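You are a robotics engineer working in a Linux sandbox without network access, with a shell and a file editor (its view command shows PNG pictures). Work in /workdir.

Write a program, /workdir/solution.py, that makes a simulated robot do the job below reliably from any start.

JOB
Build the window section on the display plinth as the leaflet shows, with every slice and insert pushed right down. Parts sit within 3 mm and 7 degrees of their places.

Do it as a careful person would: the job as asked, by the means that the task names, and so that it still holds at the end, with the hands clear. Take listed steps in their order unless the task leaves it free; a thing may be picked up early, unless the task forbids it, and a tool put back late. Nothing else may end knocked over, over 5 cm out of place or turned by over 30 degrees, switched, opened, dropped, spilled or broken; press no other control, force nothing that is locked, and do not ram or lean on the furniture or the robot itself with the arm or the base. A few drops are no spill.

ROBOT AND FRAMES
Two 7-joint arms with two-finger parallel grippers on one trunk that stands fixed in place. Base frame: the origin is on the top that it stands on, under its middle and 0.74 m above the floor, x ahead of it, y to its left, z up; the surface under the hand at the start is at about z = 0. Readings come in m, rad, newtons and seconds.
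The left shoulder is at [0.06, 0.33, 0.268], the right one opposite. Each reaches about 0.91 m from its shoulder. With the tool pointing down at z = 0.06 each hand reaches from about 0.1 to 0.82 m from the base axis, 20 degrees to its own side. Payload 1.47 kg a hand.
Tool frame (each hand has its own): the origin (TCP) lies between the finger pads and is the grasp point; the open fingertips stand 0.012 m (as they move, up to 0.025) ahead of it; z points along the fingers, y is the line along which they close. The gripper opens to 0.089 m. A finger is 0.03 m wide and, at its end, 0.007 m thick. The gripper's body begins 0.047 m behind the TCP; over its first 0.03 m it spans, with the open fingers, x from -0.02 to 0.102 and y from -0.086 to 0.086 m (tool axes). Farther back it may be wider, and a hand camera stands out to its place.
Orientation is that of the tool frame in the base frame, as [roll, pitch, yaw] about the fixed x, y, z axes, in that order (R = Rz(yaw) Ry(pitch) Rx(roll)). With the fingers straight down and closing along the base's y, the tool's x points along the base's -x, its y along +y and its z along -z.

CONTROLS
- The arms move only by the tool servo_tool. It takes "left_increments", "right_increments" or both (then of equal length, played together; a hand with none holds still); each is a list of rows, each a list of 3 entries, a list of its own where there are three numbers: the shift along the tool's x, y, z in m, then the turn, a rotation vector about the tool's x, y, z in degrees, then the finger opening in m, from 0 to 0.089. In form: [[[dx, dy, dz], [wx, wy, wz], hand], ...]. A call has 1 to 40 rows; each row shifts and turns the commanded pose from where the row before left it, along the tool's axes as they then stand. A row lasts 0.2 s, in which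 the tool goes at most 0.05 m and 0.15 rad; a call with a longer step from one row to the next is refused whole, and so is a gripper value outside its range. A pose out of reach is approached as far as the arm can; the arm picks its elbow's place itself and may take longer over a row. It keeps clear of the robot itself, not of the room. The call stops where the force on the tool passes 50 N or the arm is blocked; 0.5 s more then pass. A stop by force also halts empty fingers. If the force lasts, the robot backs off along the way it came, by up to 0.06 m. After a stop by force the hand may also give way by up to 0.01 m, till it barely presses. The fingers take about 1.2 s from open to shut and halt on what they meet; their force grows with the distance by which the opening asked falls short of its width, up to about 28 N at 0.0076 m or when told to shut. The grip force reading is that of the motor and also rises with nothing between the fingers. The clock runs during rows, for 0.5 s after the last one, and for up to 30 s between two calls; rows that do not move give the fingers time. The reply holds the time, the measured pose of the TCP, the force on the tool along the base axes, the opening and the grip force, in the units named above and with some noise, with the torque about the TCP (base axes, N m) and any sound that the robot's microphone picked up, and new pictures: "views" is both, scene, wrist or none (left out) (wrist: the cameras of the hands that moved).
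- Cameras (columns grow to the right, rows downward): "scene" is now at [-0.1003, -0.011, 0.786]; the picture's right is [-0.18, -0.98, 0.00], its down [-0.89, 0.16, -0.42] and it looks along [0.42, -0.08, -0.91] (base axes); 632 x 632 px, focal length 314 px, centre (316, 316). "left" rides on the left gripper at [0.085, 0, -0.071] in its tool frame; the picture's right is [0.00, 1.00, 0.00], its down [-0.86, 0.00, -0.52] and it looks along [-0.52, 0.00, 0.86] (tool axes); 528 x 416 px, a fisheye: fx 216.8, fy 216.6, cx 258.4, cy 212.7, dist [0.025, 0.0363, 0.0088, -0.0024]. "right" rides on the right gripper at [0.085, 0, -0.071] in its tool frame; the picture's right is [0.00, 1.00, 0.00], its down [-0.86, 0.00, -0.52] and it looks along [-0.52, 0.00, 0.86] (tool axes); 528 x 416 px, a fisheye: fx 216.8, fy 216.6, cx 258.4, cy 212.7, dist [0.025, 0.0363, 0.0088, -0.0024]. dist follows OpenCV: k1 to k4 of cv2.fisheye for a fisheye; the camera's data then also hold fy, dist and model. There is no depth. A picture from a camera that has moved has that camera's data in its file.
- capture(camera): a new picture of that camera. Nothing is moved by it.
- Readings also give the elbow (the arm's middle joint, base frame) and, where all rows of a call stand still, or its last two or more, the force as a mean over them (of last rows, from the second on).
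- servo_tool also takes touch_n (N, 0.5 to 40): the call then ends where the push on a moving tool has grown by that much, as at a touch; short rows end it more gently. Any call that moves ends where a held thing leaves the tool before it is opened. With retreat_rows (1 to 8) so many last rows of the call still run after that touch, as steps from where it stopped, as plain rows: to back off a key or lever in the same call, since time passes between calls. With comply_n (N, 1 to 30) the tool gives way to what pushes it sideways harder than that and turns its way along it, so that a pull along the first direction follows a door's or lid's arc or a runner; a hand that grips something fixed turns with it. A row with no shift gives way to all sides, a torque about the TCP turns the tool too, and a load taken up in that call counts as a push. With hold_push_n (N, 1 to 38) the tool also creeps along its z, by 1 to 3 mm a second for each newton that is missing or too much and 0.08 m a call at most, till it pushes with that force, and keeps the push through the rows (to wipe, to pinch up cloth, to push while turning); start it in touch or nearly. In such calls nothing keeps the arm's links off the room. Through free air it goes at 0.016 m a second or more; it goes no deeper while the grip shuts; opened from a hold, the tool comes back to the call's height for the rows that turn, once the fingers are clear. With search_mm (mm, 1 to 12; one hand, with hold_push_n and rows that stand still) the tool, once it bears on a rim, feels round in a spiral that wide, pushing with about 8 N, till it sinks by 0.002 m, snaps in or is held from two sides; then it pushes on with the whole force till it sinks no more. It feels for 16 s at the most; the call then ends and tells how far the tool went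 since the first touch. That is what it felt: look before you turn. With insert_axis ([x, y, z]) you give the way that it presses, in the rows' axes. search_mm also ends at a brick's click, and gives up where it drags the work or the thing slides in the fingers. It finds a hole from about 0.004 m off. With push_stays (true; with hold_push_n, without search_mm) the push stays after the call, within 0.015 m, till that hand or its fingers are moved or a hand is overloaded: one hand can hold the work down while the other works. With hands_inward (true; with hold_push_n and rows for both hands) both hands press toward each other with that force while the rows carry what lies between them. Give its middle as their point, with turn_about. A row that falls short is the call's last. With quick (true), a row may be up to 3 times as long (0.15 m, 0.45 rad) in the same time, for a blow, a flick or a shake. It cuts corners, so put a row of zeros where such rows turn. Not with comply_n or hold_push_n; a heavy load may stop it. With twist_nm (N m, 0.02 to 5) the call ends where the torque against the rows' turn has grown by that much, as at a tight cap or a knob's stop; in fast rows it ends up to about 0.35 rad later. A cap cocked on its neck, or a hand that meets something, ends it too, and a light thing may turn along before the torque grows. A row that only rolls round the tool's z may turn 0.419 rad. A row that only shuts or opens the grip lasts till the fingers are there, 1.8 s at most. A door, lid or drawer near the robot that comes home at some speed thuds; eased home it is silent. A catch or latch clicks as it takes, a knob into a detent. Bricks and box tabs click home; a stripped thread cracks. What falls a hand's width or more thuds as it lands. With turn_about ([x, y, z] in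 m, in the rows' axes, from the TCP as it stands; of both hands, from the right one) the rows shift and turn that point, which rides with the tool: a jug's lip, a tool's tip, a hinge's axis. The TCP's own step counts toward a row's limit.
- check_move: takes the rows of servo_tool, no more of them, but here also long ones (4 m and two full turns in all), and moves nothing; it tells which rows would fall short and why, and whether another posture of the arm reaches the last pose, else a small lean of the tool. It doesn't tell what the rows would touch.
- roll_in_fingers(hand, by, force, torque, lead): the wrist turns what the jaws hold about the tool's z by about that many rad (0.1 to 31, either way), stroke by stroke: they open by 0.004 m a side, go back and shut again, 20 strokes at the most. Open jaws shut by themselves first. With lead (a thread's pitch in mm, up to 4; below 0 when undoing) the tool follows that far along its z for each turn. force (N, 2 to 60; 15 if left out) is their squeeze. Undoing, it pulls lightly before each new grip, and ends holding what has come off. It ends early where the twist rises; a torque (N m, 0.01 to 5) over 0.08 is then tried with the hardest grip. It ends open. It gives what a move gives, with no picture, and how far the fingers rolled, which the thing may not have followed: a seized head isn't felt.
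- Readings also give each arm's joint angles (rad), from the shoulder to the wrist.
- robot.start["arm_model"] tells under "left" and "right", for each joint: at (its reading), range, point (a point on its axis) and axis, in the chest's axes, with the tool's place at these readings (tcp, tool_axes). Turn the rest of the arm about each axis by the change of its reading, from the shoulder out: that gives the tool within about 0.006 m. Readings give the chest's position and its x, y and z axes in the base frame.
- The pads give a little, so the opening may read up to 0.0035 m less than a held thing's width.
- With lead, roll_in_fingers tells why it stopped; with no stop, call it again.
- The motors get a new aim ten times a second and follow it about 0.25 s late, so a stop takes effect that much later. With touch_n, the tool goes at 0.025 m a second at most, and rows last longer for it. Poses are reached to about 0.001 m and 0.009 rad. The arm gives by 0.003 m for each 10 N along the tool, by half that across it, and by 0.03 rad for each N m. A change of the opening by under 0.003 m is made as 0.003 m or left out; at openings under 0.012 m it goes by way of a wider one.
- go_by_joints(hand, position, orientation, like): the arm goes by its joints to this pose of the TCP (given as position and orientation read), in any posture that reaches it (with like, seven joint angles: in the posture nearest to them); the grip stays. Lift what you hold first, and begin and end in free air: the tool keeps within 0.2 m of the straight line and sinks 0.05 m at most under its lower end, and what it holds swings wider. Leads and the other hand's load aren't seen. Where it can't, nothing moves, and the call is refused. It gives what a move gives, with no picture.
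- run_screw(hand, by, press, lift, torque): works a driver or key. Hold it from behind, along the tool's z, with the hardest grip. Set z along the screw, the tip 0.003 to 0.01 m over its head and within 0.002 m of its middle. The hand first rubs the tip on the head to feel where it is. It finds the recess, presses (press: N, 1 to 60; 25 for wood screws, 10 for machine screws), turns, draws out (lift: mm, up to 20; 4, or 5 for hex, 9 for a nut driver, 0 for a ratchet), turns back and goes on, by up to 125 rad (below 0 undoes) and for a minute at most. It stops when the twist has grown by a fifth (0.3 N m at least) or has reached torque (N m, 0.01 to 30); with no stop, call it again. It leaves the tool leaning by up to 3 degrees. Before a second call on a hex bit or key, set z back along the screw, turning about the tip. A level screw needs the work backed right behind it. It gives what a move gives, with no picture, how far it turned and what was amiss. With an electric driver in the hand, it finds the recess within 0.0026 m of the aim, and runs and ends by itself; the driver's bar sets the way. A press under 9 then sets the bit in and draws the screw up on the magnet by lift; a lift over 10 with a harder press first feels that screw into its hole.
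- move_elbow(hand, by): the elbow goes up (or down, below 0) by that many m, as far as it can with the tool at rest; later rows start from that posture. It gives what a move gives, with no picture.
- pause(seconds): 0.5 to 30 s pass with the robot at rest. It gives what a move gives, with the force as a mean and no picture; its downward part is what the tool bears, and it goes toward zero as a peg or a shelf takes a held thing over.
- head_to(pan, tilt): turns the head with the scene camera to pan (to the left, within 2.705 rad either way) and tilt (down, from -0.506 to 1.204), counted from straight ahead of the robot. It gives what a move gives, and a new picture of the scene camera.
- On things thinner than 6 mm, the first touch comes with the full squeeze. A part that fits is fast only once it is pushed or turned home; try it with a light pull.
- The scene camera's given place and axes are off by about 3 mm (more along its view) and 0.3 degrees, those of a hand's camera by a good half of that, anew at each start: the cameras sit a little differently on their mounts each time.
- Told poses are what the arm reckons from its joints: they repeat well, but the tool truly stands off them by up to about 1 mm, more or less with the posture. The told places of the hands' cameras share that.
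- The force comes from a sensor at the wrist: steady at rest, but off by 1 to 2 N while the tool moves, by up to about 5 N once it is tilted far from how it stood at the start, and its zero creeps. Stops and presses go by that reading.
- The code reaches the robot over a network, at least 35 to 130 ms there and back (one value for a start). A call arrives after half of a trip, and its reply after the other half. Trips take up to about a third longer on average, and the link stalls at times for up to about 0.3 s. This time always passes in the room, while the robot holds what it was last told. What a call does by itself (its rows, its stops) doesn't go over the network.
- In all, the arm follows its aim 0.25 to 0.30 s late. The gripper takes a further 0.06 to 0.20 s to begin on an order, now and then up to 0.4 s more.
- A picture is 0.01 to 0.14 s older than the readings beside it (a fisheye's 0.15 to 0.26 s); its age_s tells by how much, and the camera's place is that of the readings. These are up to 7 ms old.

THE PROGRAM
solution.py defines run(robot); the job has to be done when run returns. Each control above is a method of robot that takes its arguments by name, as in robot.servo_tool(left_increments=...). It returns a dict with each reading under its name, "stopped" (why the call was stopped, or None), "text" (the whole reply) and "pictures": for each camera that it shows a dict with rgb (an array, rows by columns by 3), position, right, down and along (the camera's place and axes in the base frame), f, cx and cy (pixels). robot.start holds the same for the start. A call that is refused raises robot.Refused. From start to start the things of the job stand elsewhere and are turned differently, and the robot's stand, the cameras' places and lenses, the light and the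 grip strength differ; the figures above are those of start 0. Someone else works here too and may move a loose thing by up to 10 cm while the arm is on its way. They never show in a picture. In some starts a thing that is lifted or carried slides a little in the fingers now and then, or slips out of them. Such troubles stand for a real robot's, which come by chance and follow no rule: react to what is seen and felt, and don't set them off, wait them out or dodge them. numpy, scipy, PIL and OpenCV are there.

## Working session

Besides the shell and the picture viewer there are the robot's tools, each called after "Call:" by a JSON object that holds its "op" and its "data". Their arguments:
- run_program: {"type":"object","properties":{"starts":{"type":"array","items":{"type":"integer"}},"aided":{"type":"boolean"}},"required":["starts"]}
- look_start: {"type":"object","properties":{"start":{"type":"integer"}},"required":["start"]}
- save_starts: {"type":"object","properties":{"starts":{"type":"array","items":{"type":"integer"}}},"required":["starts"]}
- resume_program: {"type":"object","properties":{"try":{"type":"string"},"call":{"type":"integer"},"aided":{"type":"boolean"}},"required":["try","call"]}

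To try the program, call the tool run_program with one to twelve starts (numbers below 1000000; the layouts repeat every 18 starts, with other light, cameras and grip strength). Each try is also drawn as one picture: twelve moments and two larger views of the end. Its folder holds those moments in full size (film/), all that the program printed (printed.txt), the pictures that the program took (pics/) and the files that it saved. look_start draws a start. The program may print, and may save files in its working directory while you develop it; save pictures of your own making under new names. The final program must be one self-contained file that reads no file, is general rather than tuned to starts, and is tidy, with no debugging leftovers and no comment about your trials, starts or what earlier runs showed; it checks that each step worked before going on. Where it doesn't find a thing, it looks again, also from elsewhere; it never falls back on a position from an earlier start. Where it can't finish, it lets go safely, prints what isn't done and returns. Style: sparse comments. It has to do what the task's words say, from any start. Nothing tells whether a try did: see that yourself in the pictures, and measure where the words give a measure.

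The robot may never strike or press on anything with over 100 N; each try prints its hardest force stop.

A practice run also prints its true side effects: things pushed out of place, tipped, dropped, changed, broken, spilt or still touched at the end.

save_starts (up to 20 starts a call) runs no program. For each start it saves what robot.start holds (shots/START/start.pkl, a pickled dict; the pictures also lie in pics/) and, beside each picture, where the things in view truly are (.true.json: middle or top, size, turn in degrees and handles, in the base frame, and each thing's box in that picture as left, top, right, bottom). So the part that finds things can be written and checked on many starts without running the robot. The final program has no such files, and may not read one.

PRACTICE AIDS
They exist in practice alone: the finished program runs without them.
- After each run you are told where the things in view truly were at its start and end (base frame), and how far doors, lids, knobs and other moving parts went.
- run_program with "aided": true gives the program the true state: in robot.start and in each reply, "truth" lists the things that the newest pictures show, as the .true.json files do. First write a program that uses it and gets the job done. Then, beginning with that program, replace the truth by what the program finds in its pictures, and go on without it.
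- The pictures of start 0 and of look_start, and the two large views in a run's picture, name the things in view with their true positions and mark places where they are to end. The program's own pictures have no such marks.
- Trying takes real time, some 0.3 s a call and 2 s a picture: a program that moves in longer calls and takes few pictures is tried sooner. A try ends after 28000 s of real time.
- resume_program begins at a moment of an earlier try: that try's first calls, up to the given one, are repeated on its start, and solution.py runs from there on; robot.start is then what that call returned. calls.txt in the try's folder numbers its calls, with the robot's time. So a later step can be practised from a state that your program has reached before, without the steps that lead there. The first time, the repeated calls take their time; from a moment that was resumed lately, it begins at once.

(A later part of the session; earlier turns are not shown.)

```bash
cd /workdir; cat dev/job1.py; cat dev/ex8.py; cat dev/t1.py; cat dev/T.py dev/vt.py
```

```text
NAMES = {'cill': 'cill slice', 'frame': 'frame slice', 'sash': 'sash slice', 'square steel': 'square steel insert', 'wide steel': 'wide steel insert', 'yellow foam': 'yellow foam insert', 'green foam': 'green foam insert', 'glazing': 'glazing slice', 'bridge': 'blue glazing bridge', 'bead': 'bead slice', 'plinth': 'display plinth', 'holder': 'insert holder', 'leaflet': 'leaflet'}
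import pickle
np.set_printoptions(precision=2, suppress=True, linewidth=200)

ENTRY = {'frame': [(3, 0, 14), (0, 0, 14)], 'sash': [(0, -3, 14), (0, 0, 14)], 'bead': [(2.5, -2.5, 14), (0, 0, 14)],
         'glazing': [(-1.5, -2.5, 15), (-1.5, 0, 15), (-1.5, 0, 5), (0.3, 0, 5)]}


def dpose(A, B):
    D = inv(B) @ A
    return np.r_[D[:3, 3] / MM, rotvec(D[:3, :3]) / DEG]


class Job:
    def __init__(self, robot):
        self.robot, self.state = robot, dict(robot.start)
        self.arms = [Arm(robot, side, self.state) for side in ('left', 'right')]
        self.where, self.built, self.furniture = {}, [], []
        self.truth = {t['name']: t for t in robot.start.get('truth', [])}
        self.shots = []

    def true(self, name):
        self.truth.update({t['name']: t for t in self.state.get('truth', [])})
        t = self.truth[NAMES[name]]
        return flat(*t['centre'][:2], t['yaw'] * DEG, t['foot_top_z'][0])

    def look(self, arm, tag):
        view = arm.look()
        self.true('plinth')
        self.shots.append(dict(tag=tag, hand=arm.side, pic=self.state['pictures'][arm.side], mount=arm.mount.copy(), where=dict(self.where), truth=dict(self.truth),
                               state={k: v for k, v in self.state.items() if k != 'pictures'}))
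        return view

    def things(self, but=()):
        return [(T, SHAPES[name].boxes) for name, T in self.where.items() if name not in but]

    def room(self, but=()):
        return solids(self.things(but) + self.furniture + [BENCH, (self.where['plinth'], [SLAB])])

    def seat(self, name):
        host, x, y = SEATS[name]
        T = self.where[host]
        return flat(*apply(T, (x * MM, y * MM, 0))[:2], yaw_of(T), DECK)

    def go(self, arm, T):
        for stops in routes((arm.aim, arm.turn), posture(arm, T)[0], self.room()):
            if arm.reaches(stops):
                return arm.follow(stops)
        return False

    def park(self, arm):
        if arm.sign * arm.aim[1, 3] < 0.5 or arm.aim[2, 3] < 0.29:
            self.go(arm, tool_at((0.30, arm.sign * 0.52, 0.30), arm.sign * math.pi / 2))

    def use(self, arm):
        """Park the other arm, and take this arm's own reckoning of the plinth."""
        for other in self.arms:
            if other is not arm:
                self.park(other)
        change = arm.plinth @ inv(self.where['plinth'])
        for name in ['plinth', *self.built]:
            self.where[name] = change @ self.where[name]

    def prepare(self):
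        for arm in self.arms:
            if arm.aim[2, 3] < 0.36:
                arm.move(raised(arm.aim, 0.36 - arm.aim[2, 3]))
            arm.home()
        self.state.update(self.robot.head_to(pan=0.0, tilt=1.1))
        if 'display plinth' not in self.truth:
            self.truth['display plinth'] = dict(centre=[0.26, 0, 0], yaw=-90, foot_top_z=[0, 0])
            self.truth['insert holder'] = dict(centre=[0.419, 0.012, 0], yaw=-91, foot_top_z=[0, 0])
        for n in SHAPES:
            try: self.where[n] = self.true(n)
            except KeyError: print('no truth', n)
        L = self.true('leaflet')
        slope = pose((0, -0.0965, 0), rot(EX * 62 * DEG))
        self.furniture = [(L @ slope, [np.array([[-0.21, 0, -0.1], [0.21, 0.3, 0]])]),
                          (self.true('holder'), [np.array([[-0.062, -0.031, 0], [0.062, 0.031, 0.022]])])]
        for arm in self.arms[::-1]:
            views = []
            for yaw, z in ((180, 0.15), (90, 0.06), (90, 0.15), (0, 0.06), (0, 0.15)):
                yaw *= arm.sign * DEG
                p = apply(self.where['plinth'], (0, -0.03, z)) + rot(EZ * yaw) @ EX * 0.02
                if self.go(arm, tool_at(p, yaw)):
                    views.append(self.look(arm, 'calib'))
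            arm.plinth = calibrate(views, self.where['plinth'])
            print(arm.side, len(views), dpose(arm.plinth, self.true('plinth')), arm.mount[:3, 3] / MM)
            self.use(arm)
            if arm.side == 'right': self.park(arm)

    def spots(self, name, arm):
        """Free places on the bench where the part can be set down and taken anew."""
        others, T = solids(self.things([name]) + self.furniture + [(self.where['plinth'], [SLAB])]), self.where[name]
        spots = [flat(x, arm.sign * y) for x in np.arange(0.26, 0.5, 0.04) for y in np.arange(0.04, 0.5, 0.04)]
        probe = [np.array([[-0.02, -0.02, 0], [0.02, 0.02, 0.2]])]
        return sorted(spots, key=lambda S: 0.1 * np.linalg.norm(S[:3, 3] - T[:3, 3]) -
                      min(0.09, clearance(solids([(S, probe)]), others)))[:1]

    def plans(self, name):
        shape, T, room, found = SHAPES[name], self.where[name], self.room([name]), []
        seats = [self.seat(name) @ flat(0, 0, 2 * math.pi * k / shape.turns) for k in range(shape.turns)]
        spots = {arm: [S @ flat(0, 0, k * math.pi / 2) for S in self.spots(name, arm) for k in range(4)] for arm in self.arms}
        for rank, grip in enumerate(GRIPS[name]):
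            for flip in (0, 180):
                for lean in LEANS:
                    grasp = Grasp(shape, grip, flip, lean)
                    free = grasp.room(T, room)
                    if free < 2 * MM or grasp.room(T, POSTS) < 0 or clearance(solids([(grasp.G, BODY)]), solids([(np.eye(4), shape.boxes)])) < 3 * MM:
                        continue
                    ends = [(end, grasp.short(end, room), True) for end in seats]
                    for arm in self.arms:
                        pick, effort = posture(arm, T @ grasp.G)
                        effort += grasp.cost + 0.3 * rank + 40 * max(0, 0.012 - free) + max(0, -arm.sign * T[1, 3])
                        if effort > 6:
                            continue
                        for end, short, final in ends + [(end, 0.0, False) for end in spots[arm] if grasp.room(end, room) > 8 * MM]:
                            if short is not None:
                                put, strain = posture(arm, raised(end @ grasp.G, short))
                                cost = effort + strain + 30 * short + 0.05 * abs(pick[1] - put[1]) + (grasp.cost if final else 2)
                                found.append((cost, arm, grasp, pick, put, end, short, final, lean))
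        return sorted(found, key=lambda plan: plan[0])

    def choose(self, name):
        shape, ways, checks = SHAPES[name], {}, 0
        for plan in self.plans(name):
            cost, arm, grasp, pick, put, end, short, final, lean = plan
            if checks > 80:
                break
            self.use(arm)
            if (arm, grasp) not in ways:
                ways[arm, grasp] = None
                for stops in itertools.islice(routes((arm.aim, arm.turn), pick, self.room()), 2):
                    checks += 1
                    if arm.reaches(stops):
                        ways[arm, grasp] = stops
                        break
            there = ways[arm, grasp]
            if there:
                for back in itertools.islice(routes(pick, put, self.room([name]), [(inv(grasp.G), shape.boxes)]), 2):
                    checks += 1
                    if arm.reaches(there + back):
                        print(f'--- {name}: {checks} checks {arm.side} cost {cost:.2f} lean {lean} w {grasp.width} yaw {pick[1] / DEG:.0f}->{put[1] / DEG:.0f} short {short / MM:.0f} final {final} t {self.state["time"]}')
                        return plan, there, back
        print('no plan', name, checks)

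    def step(self, name):
        shape = SHAPES[name]
        chosen = self.choose(name)
        if not chosen: return False
        (cost, arm, grasp, pick, put, end, short, final, lean), there, back = chosen
        G, width, rise = grasp.G, grasp.width, grasp.rise
        arm.opening = grasp.wide
        if not arm.follow(there[:-1] + [(raised(pick[0], rise), pick[1])]):
            print('stopped on the way', self.state['stopped'])
        view = self.look(arm, 'pre ' + name)
        T0 = self.true(name)
        if np.linalg.norm(T0[:3, 3] - self.where[name][:3, 3]) > 5 * MM:
            print('MOVED', dpose(T0, self.where[name]), T0[:3, 3])
            self.where[name] = T0
            return self.step(name)
        loose = 2 * DEG if name in ('bridge', 'yellow foam', 'green foam') else 0.01 * DEG
        T, q, k = fit([view], shape, self.where[name], [3 * MM, 3 * MM, 0.1 * MM, loose, loose, 4 * DEG], (8, 5, 3, 2, 1.5), blockers=self.things([name]))
        print('pre fit', dpose(T, T0), round(q, 2), k)
        T = T if q > 0.4 else T0
        arm.settle(raised(T @ G, rise))
        ok = arm.move(T @ G, 0.3, touch_n=4)
        arm.grip(width - (8 if name not in ('glazing',) else 3) * MM)
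        print('grip', ok, self.state['stopped'], arm.gap, arm.reading('grip_force'), arm.force)
        if not ok or abs(arm.gap - width) > 7 * MM:
            self.look(arm, 'badgrip'); print('BAD GRIP', dpose(self.true(name), T0)); return False
        held = inv(arm.T) @ T
        del self.where[name]
        ok = arm.follow([arm.near(raised(arm.aim, back[1][0][2, 3] - arm.aim[2, 3]))], 0.4)
        if not ok:
            print('LIFT', self.state['stopped'], self.state['text']); self.robot.pause(seconds=1); self.look(arm, 'lost'); print(self.truth[NAMES[name]]); return False
        view = self.look(arm, 'lift ' + name)
        sigma = [3 * MM, 0.5 * MM, 3 * MM, 0.5 * DEG, 4 * DEG, 0.5 * DEG]
        H, q, k = fit([view], shape, arm.T @ held, sigma, (8, 5, 3, 2, 1.5), frame=arm.T)
        print('lift held', dpose(H @ inv(held), arm.T), round(q, 2), k, 'vs truth', dpose(H, self.true(name)), arm.gap)
        if q > 0.4: held = inv(arm.T) @ H
        near = solids([(end, shape.boxes)])
        mouth = max([apply(Tb, box[1])[2] for Tb, boxes in self.things() for box in boxes if clearance(solids([(Tb, [box])]), near) < 4.5 * MM] + [0.03])
        hover = mouth + 6 * MM - end[2, 3]
        ok = arm.follow(back[2:-1] + [(raised(end @ inv(held), hover), put[1])], 0.8)
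        if not ok:
            print('CARRY', self.state['stopped'], self.state['text']); self.robot.pause(seconds=1); self.look(arm, 'lost'); print(self.truth[NAMES[name]]); return False
        view = self.look(arm, 'hover ' + name)
        H, q, k = fit([view], shape, arm.T @ held, sigma, (8, 5, 3, 2, 1.5), frame=arm.T, blockers=self.things())
        print('hover held', dpose(H @ inv(held), arm.T), round(q, 2), k, 'vs truth', dpose(H, self.true(name)), self.truth[NAMES[name]]['tilt'], arm.gap)
        if q > 0.4: held = inv(arm.T) @ H
        host = SEATS[name][0]
        if final:
            P, q, k = fit([view], SHAPES[host], self.where[host], [MM, MM, 0.3 * MM, 1e-4, 1e-4, 0.5 * DEG], (4, 3, 2, 1.5), blockers=self.things([host]) + [(H, shape.boxes)])
            print('host', dpose(P, self.where[host]), round(q, 2), k)
            seat = self.seat(name)
            end = flat(*seat[:2, 3], yaw_of(seat) + round(wrap(yaw_of(end) - yaw_of(seat)) / (math.pi / 2)) * math.pi / 2, DECK)
            if q > 0.4 and k > 40:
                end = P @ inv(self.where[host]) @ end
                end[2, 3] = DECK
        goal = end @ inv(held)
        entry = [np.array(p) * MM for p in ENTRY.get(name, []) if final] or [np.array([0, 0, hover])]
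        def at(p): return shifted(goal, self.where['plinth'][:3, :3] @ p)
        p = np.r_[entry[0][:2], hover]
        arm.settle(at(p))
        print('settled', dpose(arm.T @ held, raised(end, hover)), 'F', arm.force)
        for target in entry + [np.r_[entry[-1][:2], short or -3 * MM]]:
            n = math.ceil(np.linalg.norm(target - p) / ((5 if shape.colour != 'white' else 12) * MM))
            for q in np.linspace(p, target, n + 1)[1:]:
                ok = arm.move(at(q), 0.1, touch_n=12) if shape.colour == 'white' else arm.move(at(q), 0.1)
                if np.linalg.norm(arm.force) > 2 or not ok: print(f'  h {q / MM}', dpose(arm.T @ held, end), 'F', arm.force, (self.state['stopped'] or '')[:90], self.state.get('sound', ''))
                if not ok: break
            p = target
            if not ok: break
        if (arm.T @ held)[2, 3] - end[2, 3] > short + 8 * MM:
            print('STUCK'); self.look(arm, 'stuck')
            return False
        arm.grip(width + 4 * MM)
        arm.settle(raised(goal, short + rise + 0.01))
        view = self.look(arm, 'after ' + name)
        T, q, k = fit([view], shape, end, [2 * MM, 2 * MM, 3 * MM, DEG, DEG, 2 * DEG], (8, 5, 3, 2, 1.5), blockers=self.things())
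        print('after', dpose(T, end), round(q, 2), k, 'truth', dpose(self.true(name), self.true('plinth') @ flat(0, 0, 0, DECK)), self.truth[NAMES[name]]['tilt'], self.truth[NAMES[name]]['foot_top_z'])
        self.where[name] = end
        if not final: return self.step(name)
        self.built.append(name)
        if self.truth[NAMES[name]]['foot_top_z'][0] > 0.0185:
            top = apply(end, (0, 0, shape.height))
            arm.grip(0)
            P = tool_at(top + EZ * tip_ahead(0), heading(goal))
            arm.settle(raised(P, short + 5 * MM))
            h = short + 5 * MM
            while h > -3 * MM:
                h -= 3 * MM
                ok = arm.move(raised(P, h), 0.1, touch_n=20)
                print(f'  press {h / MM:5.1f}', dpose(arm.T, P), 'F', arm.force, (self.state['stopped'] or '')[:90], self.state.get('sound', ''))
                if not ok: break
            arm.settle(raised(P, 0.04))
            self.look(arm, 'pressed ' + name)
            print('truth', dpose(self.true(name), self.true('plinth') @ flat(0, 0, 0, DECK)), self.truth[NAMES[name]]['tilt'], self.truth[NAMES[name]]['foot_top_z'])
        return True


def run(robot):
    job = Job(robot)
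    try:
        job.prepare()
        for name in SEATS:
            if not job.step(name): break
        else:
            for arm in job.arms: job.park(arm)
    finally:
        pickle.dump(job.shots, open('shots.pkl', 'wb'))
        print('\n' * 3, 'built', job.built)
np.set_printoptions(precision=1, suppress=True, linewidth=200)
def run(robot):
    state = dict(robot.start)
    a = Arm(robot, 'right', state); a.opening = 0.023
    def show(tag):
        t = [t for t in state['truth'] if t['name'].startswith('square')]
        print(tag, a.T[:3, 3] * 1e3, (a.aim[:3, 3] - a.T[:3, 3]) * 1e3, a.force, round(a.gap * 1e3, 1), t and (t[0]['centre'], t[0]['tilt']), (state['stopped'] or '')[:70], state.get('sound', ''))
    a.look(); show('start')
    a.grip(0.036); a.move(shifted(a.aim, EZ * 0.03)); a.grip(0.0)
    X = np.array([0.3383, -0.1063])
    a.aim = a.T
    a.settle(tool_at((*X, 0.139 + 0.003 + tip_ahead(0.0)), math.pi * 1.25))
    for k in range(36):
        d = np.r_[X - a.T[:2, 3], -3 * MM if a.force[2] < 42 else 0]
        ok = a.send([shifted(a.aim, d / 2), shifted(a.aim, d), shifted(a.aim, d)], views='wrist' if k % 4 == 0 else 'none'); show(k)
        if not ok: break
exec(open('T.py').read())
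for run in sorted(glob.glob('../runs/00[67]_*')):
    st=int(run.split('start')[1]); S=pickle.load(open(run+'/shots.pkl','rb'))
    mounts={'left':np.eye(4),'right':np.eye(4)}
    V=[mkview(s,mounts) for s in S]
    t0=time.time()
    c=candidates(V[:1],SHAPES['plinth'],(0.05,-0.35),(0.55,0.35),cell=3*MM,count=1)[0]
    out=f'{st} plinth {c[0]:.2f} {err(c[1],tpose(st,"plinth"))}'
    for h in mounts:
        vs=[v for v,s in zip(V,S) if s['hand']==h and s['tag']=='calib']
        if not vs: continue
        c2=candidates(vs,SHAPES['plinth'],c[1][:2,3]-.03,c[1][:2,3]+.03,count=1)[0]
        P=calibrate(vs,c2[1]); out+=f' | {h[0]} {err(P,tpose(st,"plinth"))} m {mounts[h][:3,3]*1e3} q {fit(vs,SHAPES["plinth"],P,[1e-6]*6,(1.5,))[1]:.2f}'
    print(out)
    sv=[v for v,s in zip(V,S) if s['tag']=='survey']
    out=''
    for n in SEATS:
        sh=SHAPES[n]; base=0.005 if sh.colour in('yellow','green','blue') else 0
        C=candidates(sv,sh,(0.02,-0.65),(0.7,0.6),base)
        Q=tpose(st,n); txt=''
        for sc,T in C[:3]:
            vs=[v for v in sv if np.linalg.norm(v.T[:3,3]-T[:3,3])<0.5] or sv
            T2,q,k=fit(vs,sh,T,[5*MM,5*MM,1e-4,1e-3,1e-3,.1],(3,2,1.5))
            e=err(T2,Q,sh.turns); ok=np.hypot(*e[:2])<6
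            txt+=f' {sc:.2f}/{q:.2f}'+(('*' if abs(e[2])<5 else '?') if ok else '')
        out+=f'{n[:4]}:{txt} '
        if n=='wide steel': out+='\n   '
    print('  ',out,round(time.time()-t0))
import sys,time,pickle,glob
for f in ['core','parts','vision','arm']: exec(open(f'/workdir/dev/{f}.py').read())
import vt
np.set_printoptions(precision=2,suppress=True,linewidth=200)
NAMES = {'cill': 'cill slice', 'frame': 'frame slice', 'sash': 'sash slice', 'square steel': 'square steel insert', 'wide steel': 'wide steel insert', 'yellow foam': 'yellow foam insert', 'green foam': 'green foam insert', 'glazing': 'glazing slice', 'bridge': 'blue glazing bridge', 'bead': 'bead slice', 'plinth': 'display plinth'}
def tpose(st,n):
    t=vt.truth(st)[NAMES.get(n,n)]; return flat(*t['centre'][:2],t['yaw']*DEG,t['foot_top_z'][0])
def mkview(s,mounts):
    if not s['hand']: return View(s['pic'])
    h=s['hand']; st=s['state']
    return hand_view(s['pic'],mounts[h],pose(st[h+'_position'],Rotation.from_euler('xyz',st[h+'_orientation']).as_matrix()),st[h+'_finger_gap'])
def err(T,Q,turns=1): return np.r_[(T[:2,3]-Q[:2,3])*1e3, wrap(yaw_of(T)-yaw_of(Q),2*math.pi/turns)/DEG]
import numpy as np, cv2, pickle, math, json
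from PIL import Image
def proj(pic,P):
    d=np.asarray(P,float)-pic['position']
    x=d@pic['right'];y=d@pic['down'];z=d@pic['along']
    if 'dist' in pic:
        r=np.hypot(x,y)+1e-12; t=np.arctan2(r,z);k=pic['dist'];t2=t*t
        td=t*(1+t2*(k[0]+t2*(k[1]+t2*(k[2]+t2*k[3]))))
        return np.stack([pic['f']*td*x/r+pic['cx'],pic['fy']*td*y/r+pic['cy']],-1)
    return np.stack([pic['f']*x/z+pic['cx'],pic['f']*y/z+pic['cy']],-1)
def rect(pic,o,ex,ey,w,h,res,interp=cv2.INTER_CUBIC):
    u=(np.arange(int(w/res))+.5)*res-w/2; v=(np.arange(int(h/res))+.5)*res-h/2
    P=np.asarray(o)+u[None,:,None]*np.asarray(ex)+v[:,None,None]*np.asarray(ey)
    m=proj(pic,P).astype(np.float32)
    return cv2.remap(pic['rgb'],m[...,0],m[...,1],interp)
def load(run): return pickle.load(open(f'/workdir/runs/{run}/shots.pkl','rb'))
def save(im,n='a'): Image.fromarray(im).save(f'/workdir/v/{n}.png')
def truth(start):
    T={}
    for c in ['scene','left','right']:
        for t in json.load(open(f'/workdir/shots/{start%18}/pics/000_{c}.true.json'))['things']: T[t['name']]=t
    return T
def grid(im,w,h,res,step=10):
    im=im.copy()
    for k in range(-20,21):
        x=int(round((k*step*1e-3+w/2)/res)); y=int(round((h/2-k*step*1e-3)/res))
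        if 0<=x<im.shape[1]:
            im[::3,x]=(0,255,255); cv2.putText(im,str(k*step),(x+2,12),0,0.45,(255,255,0),1)
        if 0<=y<im.shape[0]:
            im[y,::3]=(0,255,255); cv2.putText(im,str(k*step),(2,y-2),0,0.45,(255,255,0),1)
    return im
def topview(pic,t,w,h,res,z=None,dyaw=0):
    a=math.radians(t['yaw']+dyaw); ex=np.array([math.cos(a),math.sin(a),0]); ey=np.array([-math.sin(a),math.cos(a),0])
    return rect(pic,[*t['centre'][:2],t['foot_top_z'][1] if z is None else z],ex,-ey,w,h,res)
```

View /workdir/start0/pics/000_scene.png

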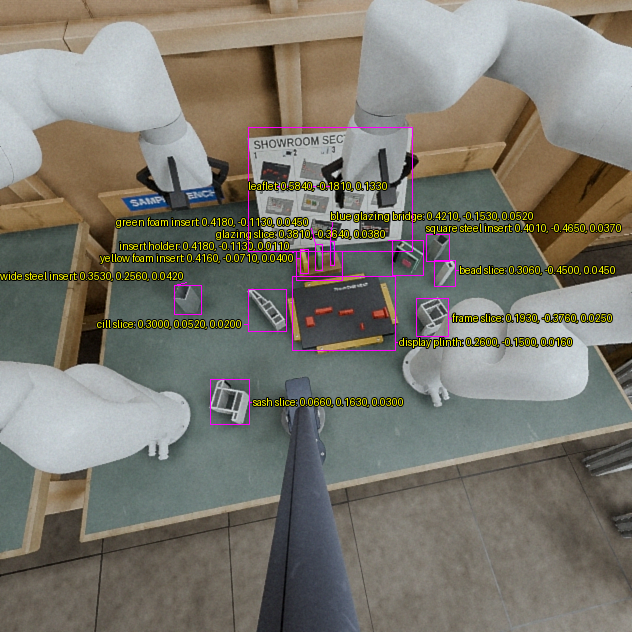

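```bash
cd /workdir; ls runs/022_start3 runs/022_start3/film runs/020_start3 v; cat runs/022_start3/printed.txt | cut -c1-200; cat runs/020_start3/printed.txt | cut -c1-200 | head -150
```

```text
runs/020_start3:
calls.txt
film
film.png
pics
printed.txt
shots.pkl
solution.py

runs/022_start3:
calls.txt
film
film.png
pics
printed.txt
solution.py

runs/022_start3/film:
00_195s.png
01_195s.png
02_206s.png
03_206s.png
04_217s.png
05_217s.png
06_230s.png
07_230s.png
08_243s.png
09_243s.png
10_249s.png
11_249s.png

v:
a.png
b.png
m0.png
m1.png
start [ 338.7 -106.1  143.7] [0. 0. 0.] [-2.3 -1.4  8.6] 30.7 ([0.339, -0.107, 0.102], 1)  
0 [ 338.9 -106.6  163.7] [ 0.   0.6 -0.4] [-0.5  0.4  1.9] 0.0 ([0.339, -0.107, 0.102], 1)  
1 [ 338.8 -106.6  163.5] [-0.5  0.9 -3.2] [ 0.  -0.9  6.5] 0.0 ([0.339, -0.107, 0.102], 1)  
2 [ 338.9 -105.3  163.1] [-1.1 -0.1 -5.8] [-0.9 -1.4 11.8] 0.0 ([0.339, -0.106, 0.102], 2)  
3 [ 338.4 -105.8  161.6] [-1.2 -0.6 -7.3] [-1.7 -1.3 13.8] 0.0 ([0.339, -0.106, 0.1], 1)  
4 [ 338.8 -106.4  159.1] [-1.7 -0.5 -7.8] [-0.9 -0.8 14. ] 0.0 ([0.339, -0.106, 0.098], 0)  
5 [ 338.6 -105.7  157.8] [-2.  -1.1 -9.5] [-1.3 -1.8 16.8] 0.0 ([0.339, -0.106, 0.097], 1)  
6 [ 339.1 -105.7  157.5] [ -2.8  -1.7 -12.2] [-2.4 -2.4 22.2] 0.0 ([0.339, -0.106, 0.097], 1)  
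7 [ 338.6 -105.8  154.7] [ -3.1  -2.2 -12.4] [-2.2 -2.7 23.5] 0.0 ([0.339, -0.106, 0.094], 1)  
8 [ 338.6 -106.6  151.5] [ -3.4  -1.9 -12.2] [-1.4 -2.1 23.4] 0.0 ([0.339, -0.106, 0.091], 0)  
9 [ 338.4 -106.1  148.2] [ -3.5  -2.1 -11.9] [-1.8 -2.1 22.8] 0.0 ([0.339, -0.106, 0.087], 1)  
10 [ 338.5 -106.5  145.8] [ -3.7  -1.9 -12.5] [-1.3 -1.5 23. ] 0.0 ([0.339, -0.106, 0.085], 0)  
11 [ 338.3 -106.2  142.7] [ -3.7  -2.  -12.4] [-1.7 -2.4 23.4] 0.0 ([0.339, -0.106, 0.082], 1)  
12 [ 338.5 -106.1  139.8] [ -3.9  -2.2 -12.5] [-1.7 -2.9 23.3] 0.0 ([0.339, -0.106, 0.079], 1)  
13 [ 337.9 -106.5  136.9] [ -3.5  -2.  -12.6] [-0.9 -1.8 22.9] 0.0 ([0.339, -0.106, 0.076], 1)  
14 [ 338.4 -106.1  133.8] [ -3.6  -2.2 -12.5] [-1.4 -3.3 23.5] 0.0 ([0.339, -0.106, 0.073], 1)  
15 [ 338.4 -106.2  130.7] [ -3.7  -2.3 -12.4] [-1.3 -2.9 23.4] 0.0 ([0.339, -0.106, 0.07], 1)  
16 [ 338.  -106.1  127.8] [ -3.4  -2.5 -12.5] [ 0.1 -3.2 23.3] 0.0 ([0.339, -0.106, 0.067], 1)  
17 [ 338.5 -106.4  124.6] [ -3.6  -2.4 -12.3] [-1.3 -1.5 22.8] 0.0 ([0.339, -0.106, 0.064], 0)  
18 [ 338.3 -106.6  121.9] [ -3.6  -2.1 -12.6] [-0.2 -1.6 22.9] 0.0 ([0.339, -0.106, 0.061], 0)  
19 [ 338.7 -106.1  118.3] [ -4.   -2.3 -12. ] [-1.  -3.4 23.3] 0.0 ([0.339, -0.106, 0.057], 0)  
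20 [ 338.1 -106.4  116.2] [ -3.8  -2.2 -12.9] [-0.9 -2.6 25.1] 0.0 ([0.339, -0.106, 0.055], 1)  
21 [ 338.5 -106.1  115.9] [ -4.   -2.4 -15.6] [-2.7 -4.4 31.7] 0.0 ([0.339, -0.106, 0.055], 0)  
22 [ 338.8 -106.   115.8] [ -4.5  -2.7 -18.5] [-4.6 -5.9 36.1] 0.0 ([0.339, -0.106, 0.055], 0)  
23 [ 338.8 -106.   115.7] [ -5.   -3.  -21.4] [-5.9 -7.8 42.7] 0.0 ([0.339, -0.106, 0.055], 0)  
24 [ 338.8 -105.9  115.7] [ -5.5  -3.4 -21.4] [-5.9 -7.6 42.8] 0.0 ([0.339, -0.106, 0.055], 0)  
25 [ 338.7 -105.9  115.7] [ -5.9  -3.8 -21.4] [-3.7 -5.7 41.5] 0.0 ([0.339, -0.106, 0.055], 0)  
26 [ 338.7 -105.9  115.7] [ -6.3  -4.2 -24.4] [-6.4 -7.4 48.5] 0.0 ([0.339, -0.106, 0.055], 0)  
27 [ 338.7 -105.9  115.7] [ -6.7  -4.6 -24.4] [-4.  -5.5 47. ] 0.0 ([0.339, -0.106, 0.055], 0)  
28 [ 338.7 -105.9  115.7] [ -7.1  -5.  -24.4] [-4.1 -5.5 46.9] 0.0 ([0.339, -0.106, 0.055], 0)  
29 [ 338.6 -105.9  115.8] [ -7.4  -5.4 -24.5] [-1.5 -3.2 45.3] 0.0 ([0.339, -0.106, 0.055], 0)  
30 [ 338.6 -105.9  115.8] [ -7.7  -5.8 -24.5] [-1.3 -2.7 45. ] 0.0 ([0.339, -0.106, 0.055], 0)  
31 [ 338.6 -105.9  115.8] [ -8.   -6.2 -24.5] [-1.6 -2.8 45.3] 0.0 ([0.339, -0.106, 0.055], 0)  
32 [ 338.6 -105.9  115.8] [ -8.3  -6.6 -24.5] [-1.6 -2.8 45.2] 0.0 ([0.339, -0.106, 0.055], 0)  
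33 [ 338.5 -106.   115.7] [ -8.5  -6.9 -24.4] [ 0.3 -1.1 45.4] 0.0 ([0.339, -0.106, 0.055], 0)  
34 [ 338.5 -106.   115.7] [ -8.7  -7.2 -24.4] [ 0.2 -1.1 45.6] 0.0 ([0.339, -0.106, 0.055], 0)  
35 [ 338.5 -106.   115.7] [ -8.9  -7.5 -24.4] [ 0.3 -1.1 45.5] 0.0 ([0.339, -0.106, 0.055], 0)  
right 5 [-0.8  -0.57  0.    0.    0.01  0.06] [ 0.32 -0.57  0.88]
left 5 [-1.09 -0.78  0.   -0.    0.02  0.13] [-1.85 -1.26 -1.6 ]
--- frame: 2 checks right cost 0.21 lean 0 w 0.07 yaw -280->-90 short 0 final True t 58.1
pre fit [ 0.37  0.67  0.04  0.   -0.   -0.34] 0.84 593
grip True None 0.0699 21.7 [ 0.  -0.6  0.1]
lift held [-0.16  0.57  0.03 -0.08 -0.01  0.09] 0.72 571 vs truth [ 0.28  0.44  0.11  0.08 -0.01 -0.44] 0.0699
hover held [ 0.1  -1.11  0.09  0.05  0.28 -0.07] 0.8 571 vs truth [-0.48 -0.37 -0.55  0.03  0.33 -0.09] 0 0.0699
host [ 0.08  0.48 -0.1  -0.    0.    0.24] 0.53 207
settled [ 2.37 -0.58 -0.35  0.03  0.33 -0.38] F [ 0.1 -0.2 -0.7]
  h [ 0.  0. -3.] [-0.92  0.23 -0.34 -0.08  0.33 -0.44] F [-2.  -1.6  6.6]  
after [-0.95 -0.07  0.04 -0.08  0.03 -0.34] 0.83 574 truth [-42. -22.  -0.   0.   0.   0.] 0 [0.018, 0.068]
--- sash: 2 checks left cost 0.03 lean 0 w 0.068 yaw 124->90 short 0 final True t 98.3
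pre fit [-1.03 -0.42  0.02 -0.    0.   -0.07] 0.8 567
grip True None 0.0681 22.4 [ 0.1 -0.4  0. ]
lift held [ 0.41  0.3   0.45 -0.06  0.08 -0.  ] 0.71 546 vs truth [-0.37 -0.53 -0.24 -0.06 -0.08 -0.06] 0.0681
hover held [ 0.43  0.39 -0.25  0.07  0.27  0.  ] 0.71 545 vs truth [-0.24 -0.73 -0.31  0.01 -0.35 -0.1 ] 0 0.0681
host [-0.17 -0.15  0.11 -0.   -0.    0.13] 0.64 182
settled [-0.17 -3.04  0.52  0.01  0.16 -0.36] F [ 0.   0.  -0.8]
  h [0.  0.  5.5] [ 0.12 -0.02  5.81  0.12 -0.01 -0.41] F [ 0.1 -2.5 -0.6]  
  h [ 0.  0. -3.] [-0.26 -0.14 -0.21  0.01 -0.24 -0.36] F [-0.9 -0.7  4. ]  
after [-0.53 -0.24  0.08 -0.03 -0.11 -0.26] 0.77 567 truth [  8. -37.  -0.   0.   0.   0.] 0 [0.018, 0.078]
--- yellow foam: 2 checks right cost 0.22 lean 0 w 0.047 yaw -274->-180 short 0 final True t 138.2
pre fit [-0.58  1.36  0.    0.53 -0.43 -0.29] 0.78 90
grip True None 0.04 3.4 [0.4 0.2 2.2]
lift held [-3.54 -1.21  2.77  0.78  2.26  0.21] 0.62 109 vs truth [ 2.48  0.98 -3.03 -1.78 -1.21 -0.63] 0.04
hover held [-5.11 -0.49  3.37 -0.3   2.6   0.29] 0.74 104 vs truth [ 1.85  3.8  -5.71 -2.55  0.19 -0.61] 2 0.04
host [-0.86  0.01  0.16 -0.   -0.   -0.28] 0.8 514
settled [-0.4  -0.08  0.59 -0.03  0.15  0.31] F [ 0.1 -0.2 -0.1]
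  h [ 0.    0.   51.08] [-0.4  -0.08 52.19 -0.03  0.15  0.31] F [ 0.2 -0.2  0. ]  
  h [ 0.    0.   46.17] [-0.6  -0.18 47.59 -0.03  0.15  0.31] F [0.1 0.  0.2]  
  h [ 0.    0.   41.25] [-0.89 -1.05 43.76 -0.15  0.15  0.31] F [ 0.3 -1.2  4. ]  
  h [ 0.    0.   36.33] [-0.49 -1.15 39.66 -0.15  0.15  0.31] F [ 0.2 -1.2  3.8]  
  h [ 0.    0.   31.42] [-0.8  -1.08 34.69 -0.03  0.15  0.31] F [ 0.2 -1.4  4.1]  
  h [ 0.   0.  26.5] [-0.24 -1.03 30.15 -0.2   0.04  0.36] F [0.6 1.4 6. ]  
  h [ 0.    0.   21.58] [-1.04  0.22 23.1  -0.03  0.04  0.36] F [-0.8  0.2  0.1]  
  h [ 0.    0.   16.67] [-0.94 -0.34 18.46 -0.15  0.04  0.36] F [-0.1 -0.1  1.6]  
  h [ 0.    0.   11.75] [-0.44 -1.13 15.05 -0.2   0.04  0.36] F [ 0.4 -1.2  2.8]  
  h [0.   0.   6.83] [-0.64 -1.33 11.35 -0.2   0.04  0.36] F [-0.1  0.   5.1]  
  h [0.   0.   1.92] [-0.64 -1.13  6.15 -0.2   0.04  0.36] F [ 0.  -0.1  4.5]  
  h [ 0.  0. -3.] [-0.54 -1.23  1.45 -0.2   0.04  0.36] F [ 0.5 -0.2  5.6]  
after [-1.07 -1.56  0.01  0.4  -0.12  0.06] 0.19 66 truth [ -51.  -42.   41.   -0.   -0. -179.] 11 [0.059, 0.131]
  press   2.0 [-0.34 -0.59 -3.74  0.26 -0.12 -0.19] F [ 4.4 -0.4 14.9]  
  press  -1.0 [-0.44 -0.79 -0.44  0.26 -0.29 -0.31] F [ 3.7 -0.7 15. ]  
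  press  -4.0 [-1.04 -0.8   2.26  0.2  -0.4  -0.25] F [ 2.9 -0.8 15.6]  
truth [-52. -48.  54.   0.   0. 180.] 4 [0.072, 0.143]
--- green foam: 2 checks right cost 0.08 lean 0 w 0.041 yaw -94->-180 short 0 final True t 191.7
pre fit [-2.22 -3.96  0.01 -3.44  0.78 -1.35] 0.62 160
grip True None 0.0343 3.3 [0.3 0.  1.1]
lift held [-2.77  1.23  2.27 -0.94  4.13  0.05] 0.64 118 vs truth [ 2.43 -0.97 -1.94  0.56 -0.28 -0.4 ] 0.0343
hover held [-1.2   0.49  3.27 -0.    3.58 -0.05] 0.49 124 vs truth [ 2.68  2.44  2.8   3.22  0.11 -0.01] 2 0.0343
host [-0.06  0.02  0.07 -0.    0.    0.85] 0.72 435
settled [-0.6  -0.72 -0.51 -0.27  0.24 -0.33] F [0.4 0.2 0.2]
  h [ 0.    0.   61.08] [-1.   -0.43 62.2  -0.16  0.24 -0.33] F [0.5 0.1 3. ]  
  h [ 0.    0.   56.15] [-1.46  1.26 59.    0.02  0.35 -0.29] F [0.7 0.6 6.1]  
  h [ 0.    0.   51.22] [-0.99  0.55 54.2   0.02  0.23 -0.27] F [0.8 1.  5.2]  
  h [ 0.    0.   46.29] [-0.61  0.06 47.7  -0.1   0.12 -0.31] F [0.5 0.  4. ]  
  h [ 0.    0.   41.36] [-0.61  0.36 43.3  -0.1   0.06 -0.31] F [ 0.8 -1.   5.2]  
  h [ 0.    0.   36.43] [-1.01  0.27 38.7  -0.1   0.12 -0.31] F [1.  0.6 6. ]  
  h [ 0.   0.  31.5] [-0.61 -0.04 34.4  -0.1   0.12 -0.31] F [1.2 0.  5.5]  
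  h [ 0.    0.   26.57] [-1.11  0.27 29.3  -0.1   0.06 -0.31] F [ 0.9 -0.6  5.1]  
  h [ 0.    0.   21.64] [-1.11  0.58 23.8  -0.16  0.07 -0.31] F [ 0.9 -0.5  4.6]  
  h [ 0.    0.   16.72] [-1.01  0.48 19.6  -0.16  0.07 -0.31] F [1.1 0.  5.2]  
  h [ 0.    0.   11.79] [-1.4   0.28 13.9  -0.16  0.12 -0.31] F [0.7 0.2 4.7]  
  h [0.   0.   6.86] [-1.31  0.48  9.4  -0.16  0.07 -0.31] F [ 0.3 -0.6  4.9]  
  h [0.   0.   1.93] [-1.11 -0.02  4.2  -0.16  0.12 -0.31] F [0.9 0.4 4.8]  
  h [ 0.  0. -3.] [-1.11  0.18 -0.4  -0.16  0.07 -0.31] F [ 1.  -0.3  5. ]  
after [-2.57  1.77 -3.81 -0.58 -0.95  0.02] 0.18 55 truth [  2. -25.  60.   0.   0.   3.] 90 [0.078, 0.09]
  press   2.0 [-0.17  0.16 -2.34 -0.03 -0.4   0.21] F [0.2 0.  0.6]  
  press  -1.0 [ 0.03  0.06  0.76 -0.03 -0.4   0.21] F [0.5 0.2 0.3]  
  press  -4.0 [ 0.13  0.06  3.56 -0.03 -0.29  0.21] F [ 0.3 -0.1  0.2]  
truth [  2. -25.  60.   0.   0.   3.] 90 [0.078, 0.09]
--- square steel: 2 checks right cost 0.38 lean 0 w 0.031 yaw -100->-180 short 0 final True t 243.1
pre fit [-0.61  0.91 -0.04 -0.   -0.   -0.55] 0.6 233
grip True None 0.0307 21.7 [ 0.1 -0.2  0.5]
lift held [-1.3  -0.76  1.07  0.12  0.38  0.04] 0.6 202 vs truth [-0.59  0.41 -0.81  0.38  0.12  0.41] 0.0307
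hover held [ 0.22  0.51 -0.84 -0.02  0.22 -0.16] 0.71 171 vs truth [-0.18  0.17 -0.57  0.08  0.22  0.33] 1 0.0307
host [-0.58 -0.2   0.12 -0.   -0.   -0.4 ] 0.71 396
settled [-0.36 -0.34 -0.56 -0.15  0.22 -0.25] F [ 0.2 -0.3 -0.6]
  h [ 0.    0.   71.06] [-0.46 -0.24 71.14 -0.15  0.22 -0.25] F [ 0.  -0.1 -0.3]  
  h [ 0.    0.   66.12] [-0.66 -0.74 65.94 -0.15  0.22 -0.25] F [ 0.3 -0.2 -0.8]  
  h [ 0.    0.   61.19] [-0.86 -0.54 60.74 -0.15  0.22 -0.25] F [ 0.4 -0.2 -0.7]  
  h [ 0.    0.   56.25] [-0.66 -0.74 55.94 -0.15  0.22 -0.25] F [ 0.3 -0.1 -0.4]  
  h [ 0.    0.   51.31] [-0.96 -0.64 51.44 -0.15  0.22 -0.25] F [ 0.2 -0.2 -0.8]  
  h [ 0.    0.   46.37] [-0.51  0.22 46.64 -0.03  0.11 -0.25] F [ 1.3 -0.8  1.5]  
  h [ 0.    0.   41.44] [-0.65  0.18 46.63  0.08 -0.01 -0.25] F [-0.5 -2.6 11.5]  
  h [ 0.   0.  36.5] [-1.18  1.09 44.03  0.03 -0.13 -0.13] F [-1.4 -3.9 15.4]  
  h [ 0.    0.   31.56] [-1.25  1.43 41.13  0.2  -0.08 -0.13] F [-2.7 -5.1 20.3]  
  h [ 0.    0.   26.62] [-1.35  2.57 38.03  0.37 -0.01 -0.25] F [-2.1 -4.9 23.1]  
  h [ 0.    0.   21.69] [-1.45  3.42 33.43  0.48 -0.01 -0.25] F [-0.4 -5.4 23.4]  
  h [ 0.    0.   16.75] [-1.25  3.82 28.33  0.48 -0.01 -0.36] F [-0.7 -5.4 23.5]  
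  h [ 0.    0.   11.81] [-1.31  4.92 23.53  0.77  0.1  -0.42] F [ 1.1 -5.2 23.3]  
  h [0.   0.   6.87] [-1.21  5.38 19.03  0.89  0.1  -0.42] F [ 1.5 -5.4 23.5]  
  h [0.   0.   1.94] [-1.15  4.82 13.73  0.77 -0.01 -0.53] F [ 1.  -7.2 23.1]  
  h [ 0.  0. -3.] [-1.17  5.12  9.13  0.77 -0.07 -0.53] F [ 0.3 -7.  24.7]  
STUCK
{'name': 'square steel insert', 'centre': [0.34, -0.106, 0.09], 'size': [0.031, 0.031, 0.074], 'yaw': -90.0, 'tilt': 5, 'foot_top_z': [0.052, 0.128]}
--- wide steel: 2 checks left cost 2.00 lean 0 w 0.032 yaw 181->180 short 0 final False t 297.5
pre fit [-0.36 -0.91 -0.06  0.   -0.   -0.24] 0.49 272
grip True None 0.032 21.7 [-0.4 -0.1  0.3]
lift held [-1.47 -1.25  1.25 -0.4   0.31 -0.17] 0.71 233 vs truth [ 0.65  0.53 -1.59  0.4   0.31 -0.13] 0.032
hover held [ 0.32 -0.18 -0.61 -0.13 -0.07 -0.11] 0.57 245 vs truth [ 0.95 -0.82 -0.26 -0.1  -0.15  0.07] 0 0.032
settled [ 0.25  0.44 -0.57  0.13 -0.15  0.07] F [-0.2 -0.1 -1.5]
  h [ 0.    0.   31.12] [-0.24  0.04 31.03  0.13 -0.1   0.07] F [-0.3 -0.1 -1.6]  
  h [ 0.    0.   26.25] [ 0.45  0.24 25.93  0.13 -0.15  0.07] F [-0.5  0.  -1.5]  
  h [ 0.    0.   21.37] [ 0.55  0.06 21.43  0.01 -0.15 -0.04] F [-0.1 -0.1 -1.2]  
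  h [ 0.   0.  16.5] [ 0.35  0.14 17.23  0.13 -0.15  0.07] F [-0.3  0.2 -1.4]  
  h [ 0.    0.   11.62] [ 0.27  0.44 12.43  0.13 -0.04  0.07] F [-0.1 -0.3 -1.1]  
  h [0.   0.   6.75] [ 0.45 -0.05  7.23  0.07 -0.15  0.07] F [-0.3 -0.2 -1.4]  
  h [0.   0.   1.87] [ 0.15 -0.35  2.23  0.07 -0.15  0.07] F [-0.1  0.  -1.4]  
  h [ 0.  0. -3.] [-0.23 -0.14 -0.77  0.01 -0.04  0.07] F [-0.9 -0.7  2.5]  
after [-0.51 -0.87 -2.18 -0.16  0.46 -0.43] 0.58 272 truth [-470.  -19.  -18.   -0.   -0.  -90.] 0 [0.0, 0.084]
--- wide steel: 2 checks left cost 2.00 lean 0 w 0.032 yaw 180->180 short 0 final False t 332.0
pre fit [-0.29 -0.46 -0.05  0.    0.   -0.11] 0.48 272
grip True None 0.032 22.0 [-0.3 -0.2  0.3]
lift held [-1.05 -0.56  1.32 -0.12  0.33 -0.32] 0.7 249 vs truth [ 0.74 -0.82 -1.06  0.12  0.21  0.21] 0.032
hover held [-0.1  -0.03 -0.32  0.01  0.06 -0.18] 0.6 248 vs truth [ 1.39 -0.66 -1.63  0.11 -0.02  0.39] 1 0.032
settled [ 0.39  0.84 -0.43  0.11 -0.02  0.39] F [-0.3 -0.4 -1.6]
  h [ 0.    0.   31.12] [ 0.19  0.64 31.27  0.11 -0.02  0.39] F [ 0.  -0.1 -1.5]  
  h [ 0.    0.   26.25] [ 0.29  0.64 25.97  0.11 -0.02  0.39] F [-0.1  0.1 -1.7]  
  h [ 0.    0.   21.37] [ 0.19  0.74 21.17  0.11 -0.02  0.39] F [-0.2 -0.3 -1.8]  
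  h [ 0.   0.  16.5] [ 0.39  0.54 16.57  0.11 -0.02  0.39] F [ 0.   0.1 -1.7]  
  h [ 0.    0.   11.62] [ 0.79  0.84 12.27  0.11 -0.02  0.39] F [-0.4  0.1 -1.4]  
  h [0.   0.   6.75] [-0.01  0.84  7.57  0.11 -0.02  0.39] F [ 0.2  0.  -1.2]  
  h [0.   0.   1.87] [ 0.29  0.44  2.67  0.11 -0.02  0.39] F [-0.2 -0.1 -1.5]  
  h [ 0.  0. -3.] [-0.51  0.74 -0.93  0.05 -0.02  0.39] F [-1.5  0.2  2.8]  
after [-0.38  0.21 -2.72 -0.3   0.82 -0.11] 0.6 272 truth [-469.  -19.  -18.   -0.   -0.  -90.] 0 [0.0, 0.084]
--- wide steel: 2 checks left cost 2.00 lean 0 w 0.032 yaw 180->180 short 0 final False t 362.2
pre fit [ 0.29 -0.56 -0.04  0.    0.   -0.34] 0.53 272
grip True None 0.032 22.2 [-0.4  0.  -0.1]
lift held [-1.21  0.08  1.2   0.19  0.68 -0.14] 0.72 244 vs truth [-0.22 -0.79 -1.32 -0.07  0.85 -0.09] 0.032
hover held [ 0.23 -0.09 -0.13  0.04  0.08 -0.04] 0.58 249 vs truth [ 0.31 -1.04 -0.49 -0.11  0.3  -0.05] 0 0.032
settled [ 0.13  0.46  0.01  0.4  -0.16 -0.04] F [-0.1  0.  -1.4]
  h [ 0.    0.   31.12] [ 0.3  -0.24 30.91 -0.11 -0.27 -0.05] F [-0.3  0.  -1.6]  
  h [ 0.    0.   26.25] [-0.2  -0.54 25.71 -0.11 -0.27 -0.05] F [-0.2 -0.2 -1.6]  
  h [ 0.    0.   21.37] [-0.19 -0.44 20.81 -0.11 -0.21 -0.05] F [-0.7 -0.1 -1.6]  
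  h [ 0.   0.  16.5] [ 0.2  -0.44 16.41 -0.11 -0.27 -0.05] F [-0.3  0.2 -1.5]  
  h [ 0.    0.   11.62] [ 0.1  -0.44 11.31 -0.11 -0.27 -0.05] F [-0.7 -0.1 -1.4]  
  h [0.   0.   6.75] [ 0.2  -0.44  6.41 -0.11 -0.27 -0.05] F [-0.2  0.3 -1.4]  
  h [0.   0.   1.87] [ 0.2  -0.74  2.01 -0.11 -0.27 -0.05] F [-0.3 -0.1 -1.6]  
  h [ 0.  0. -3.] [ 0.11 -0.82 -0.99 -0.23 -0.21 -0.05] F [-1.3  0.   2.6]  
after [ 0.67 -0.63 -2.55 -0.21  0.9  -0.15] 0.6 272 truth [-470.  -20.  -18.   -0.   -0.  -90.] 0 [0.0, 0.084]
--- wide steel: 2 checks left cost 2.00 lean 0 w 0.032 yaw 180->180 short 0 final False t 392.8
pre fit [ 0.66 -0.72 -0.01  0.    0.   -0.56] 0.5 272
grip True None 0.032 21.9 [-0.6 -0.3  0.3]
lift held [-0.95 -0.92  1.23 -0.24  0.5  -0.63] 0.7 249 vs truth [ 0.32 -0.39 -1.52  0.24  0.51  0.07] 0.032
hover held [ 0.8   0.3   0.24 -0.15 -0.07 -0.02] 0.61 229 vs truth [ 0.65 -0.16 -1.17 -0.19 -0.08  0.09] 0 0.032
settled [ 0.65  0.23  0.33 -0.13 -0.08  0.09] F [-0.1  0.  -1.6]
  h [ 0.    0.   31.12] [ 0.35 -0.46 31.33 -0.19 -0.08  0.09] F [-0.3 -0.1 -1.4]  
  h [ 0.    0.   26.25] [ 0.15 -0.26 26.13 -0.19 -0.08  0.09] F [ 0.3 -0.1 -1.3]  
  h [ 0.    0.   21.37] [ 0.15 -0.56 21.53 -0.19 -0.08  0.09] F [-0.2  0.  -1.5]  
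```

```bash
cd /workdir; ls -la v pics start0 start0/pics | head -60; ls runs/020_start3/pics | head -80; cat runs/020_start3/calls.txt | sed -n 1,20p | cut -c1-200
```

```text
pics:
total 8
drwxr-xr-x 2 agent agent 4096 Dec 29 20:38 .
drwxr-xr-x 8 agent agent 4096 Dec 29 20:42 ..

start0:
total 12
drwxr-xr-x 3 agent agent 4096 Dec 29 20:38 .
drwxr-xr-x 8 agent agent 4096 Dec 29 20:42 ..
drwxr-xr-x 2 agent agent 4096 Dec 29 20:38 pics

start0/pics:
total 1312
drwxr-xr-x 2 agent agent   4096 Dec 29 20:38 .
drwxr-xr-x 3 agent agent   4096 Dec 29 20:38 ..
-rw-r--r-- 1 agent agent    269 Jan  1  1970 000_left.json
-rw-r--r-- 1 agent agent 365943 Jan  1  1970 000_left.png
-rw-r--r-- 1 agent agent    267 Jan  1  1970 000_right.json
-rw-r--r-- 1 agent agent 323155 Jan  1  1970 000_right.png
-rw-r--r-- 1 agent agent    198 Jan  1  1970 000_scene.json
-rw-r--r-- 1 agent agent 627738 Jan  1  1970 000_scene.png

v:
total 12084
drwxr-xr-x 2 agent agent    4096 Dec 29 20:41 .
drwxr-xr-x 8 agent agent    4096 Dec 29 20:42 ..
-rw-r--r-- 1 agent agent 1128099 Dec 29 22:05 a.png
-rw-r--r-- 1 agent agent 1565732 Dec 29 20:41 b.png
-rw-r--r-- 1 agent agent 4740651 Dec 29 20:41 m0.png
-rw-r--r-- 1 agent agent 4923250 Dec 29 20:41 m1.png
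000_left.json
000_left.png
000_right.json
000_right.png
000_scene.json
000_scene.png
006_scene.json
006_scene.png
009_right.json
009_right.png
013_right.json
013_right.png
016_right.json
016_right.png
020_right.json
020_right.png
023_right.json
023_right.png
029_left.json
029_left.png
033_left.json
033_left.png
037_left.json
037_left.png
041_left.json
041_left.png
044_left.json
044_left.png
052_right.json
052_right.png
060_right.json
060_right.png
064_right.json
064_right.png
078_right.json
078_right.png
085_left.json
085_left.png
093_left.json
093_left.png
095_left.json
095_left.png
112_left.json
112_left.png
119_right.json
119_right.png
127_right.json
127_right.png
130_right.json
130_right.png
150_right.json
150_right.png
161_right.json
161_right.png
166_right.json
166_right.png
172_right.json
172_right.png
175_right.json
175_right.png
198_right.json
198_right.png
207_right.json
207_right.png
212_right.json
212_right.png
220_right.json
220_right.png
222_right.json
222_right.png
244_right.json
244_right.png
248_right.json
248_right.png
255_left.json
255_left.png
261_left.json
261_left.png
263_left.json
263_left.png
1 1.2 s servo_tool
2 3.4 s go_by_joints
3 4.7 s servo_tool
4 6.8 s go_by_joints
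5 8.1 s head_to
6 8.2 s check_move
7 11.9 s servo_tool
8 12.7 s servo_tool
9 12.9 s check_move
10 16.9 s servo_tool
11 17.8 s servo_tool
12 17.9 s check_move
13 19.6 s servo_tool
14 20.5 s servo_tool
15 20.6 s check_move
16 24.7 s servo_tool
17 25.6 s servo_tool
18 25.7 s check_move
19 27.4 s servo_tool
20 28.2 s servo_tool
```

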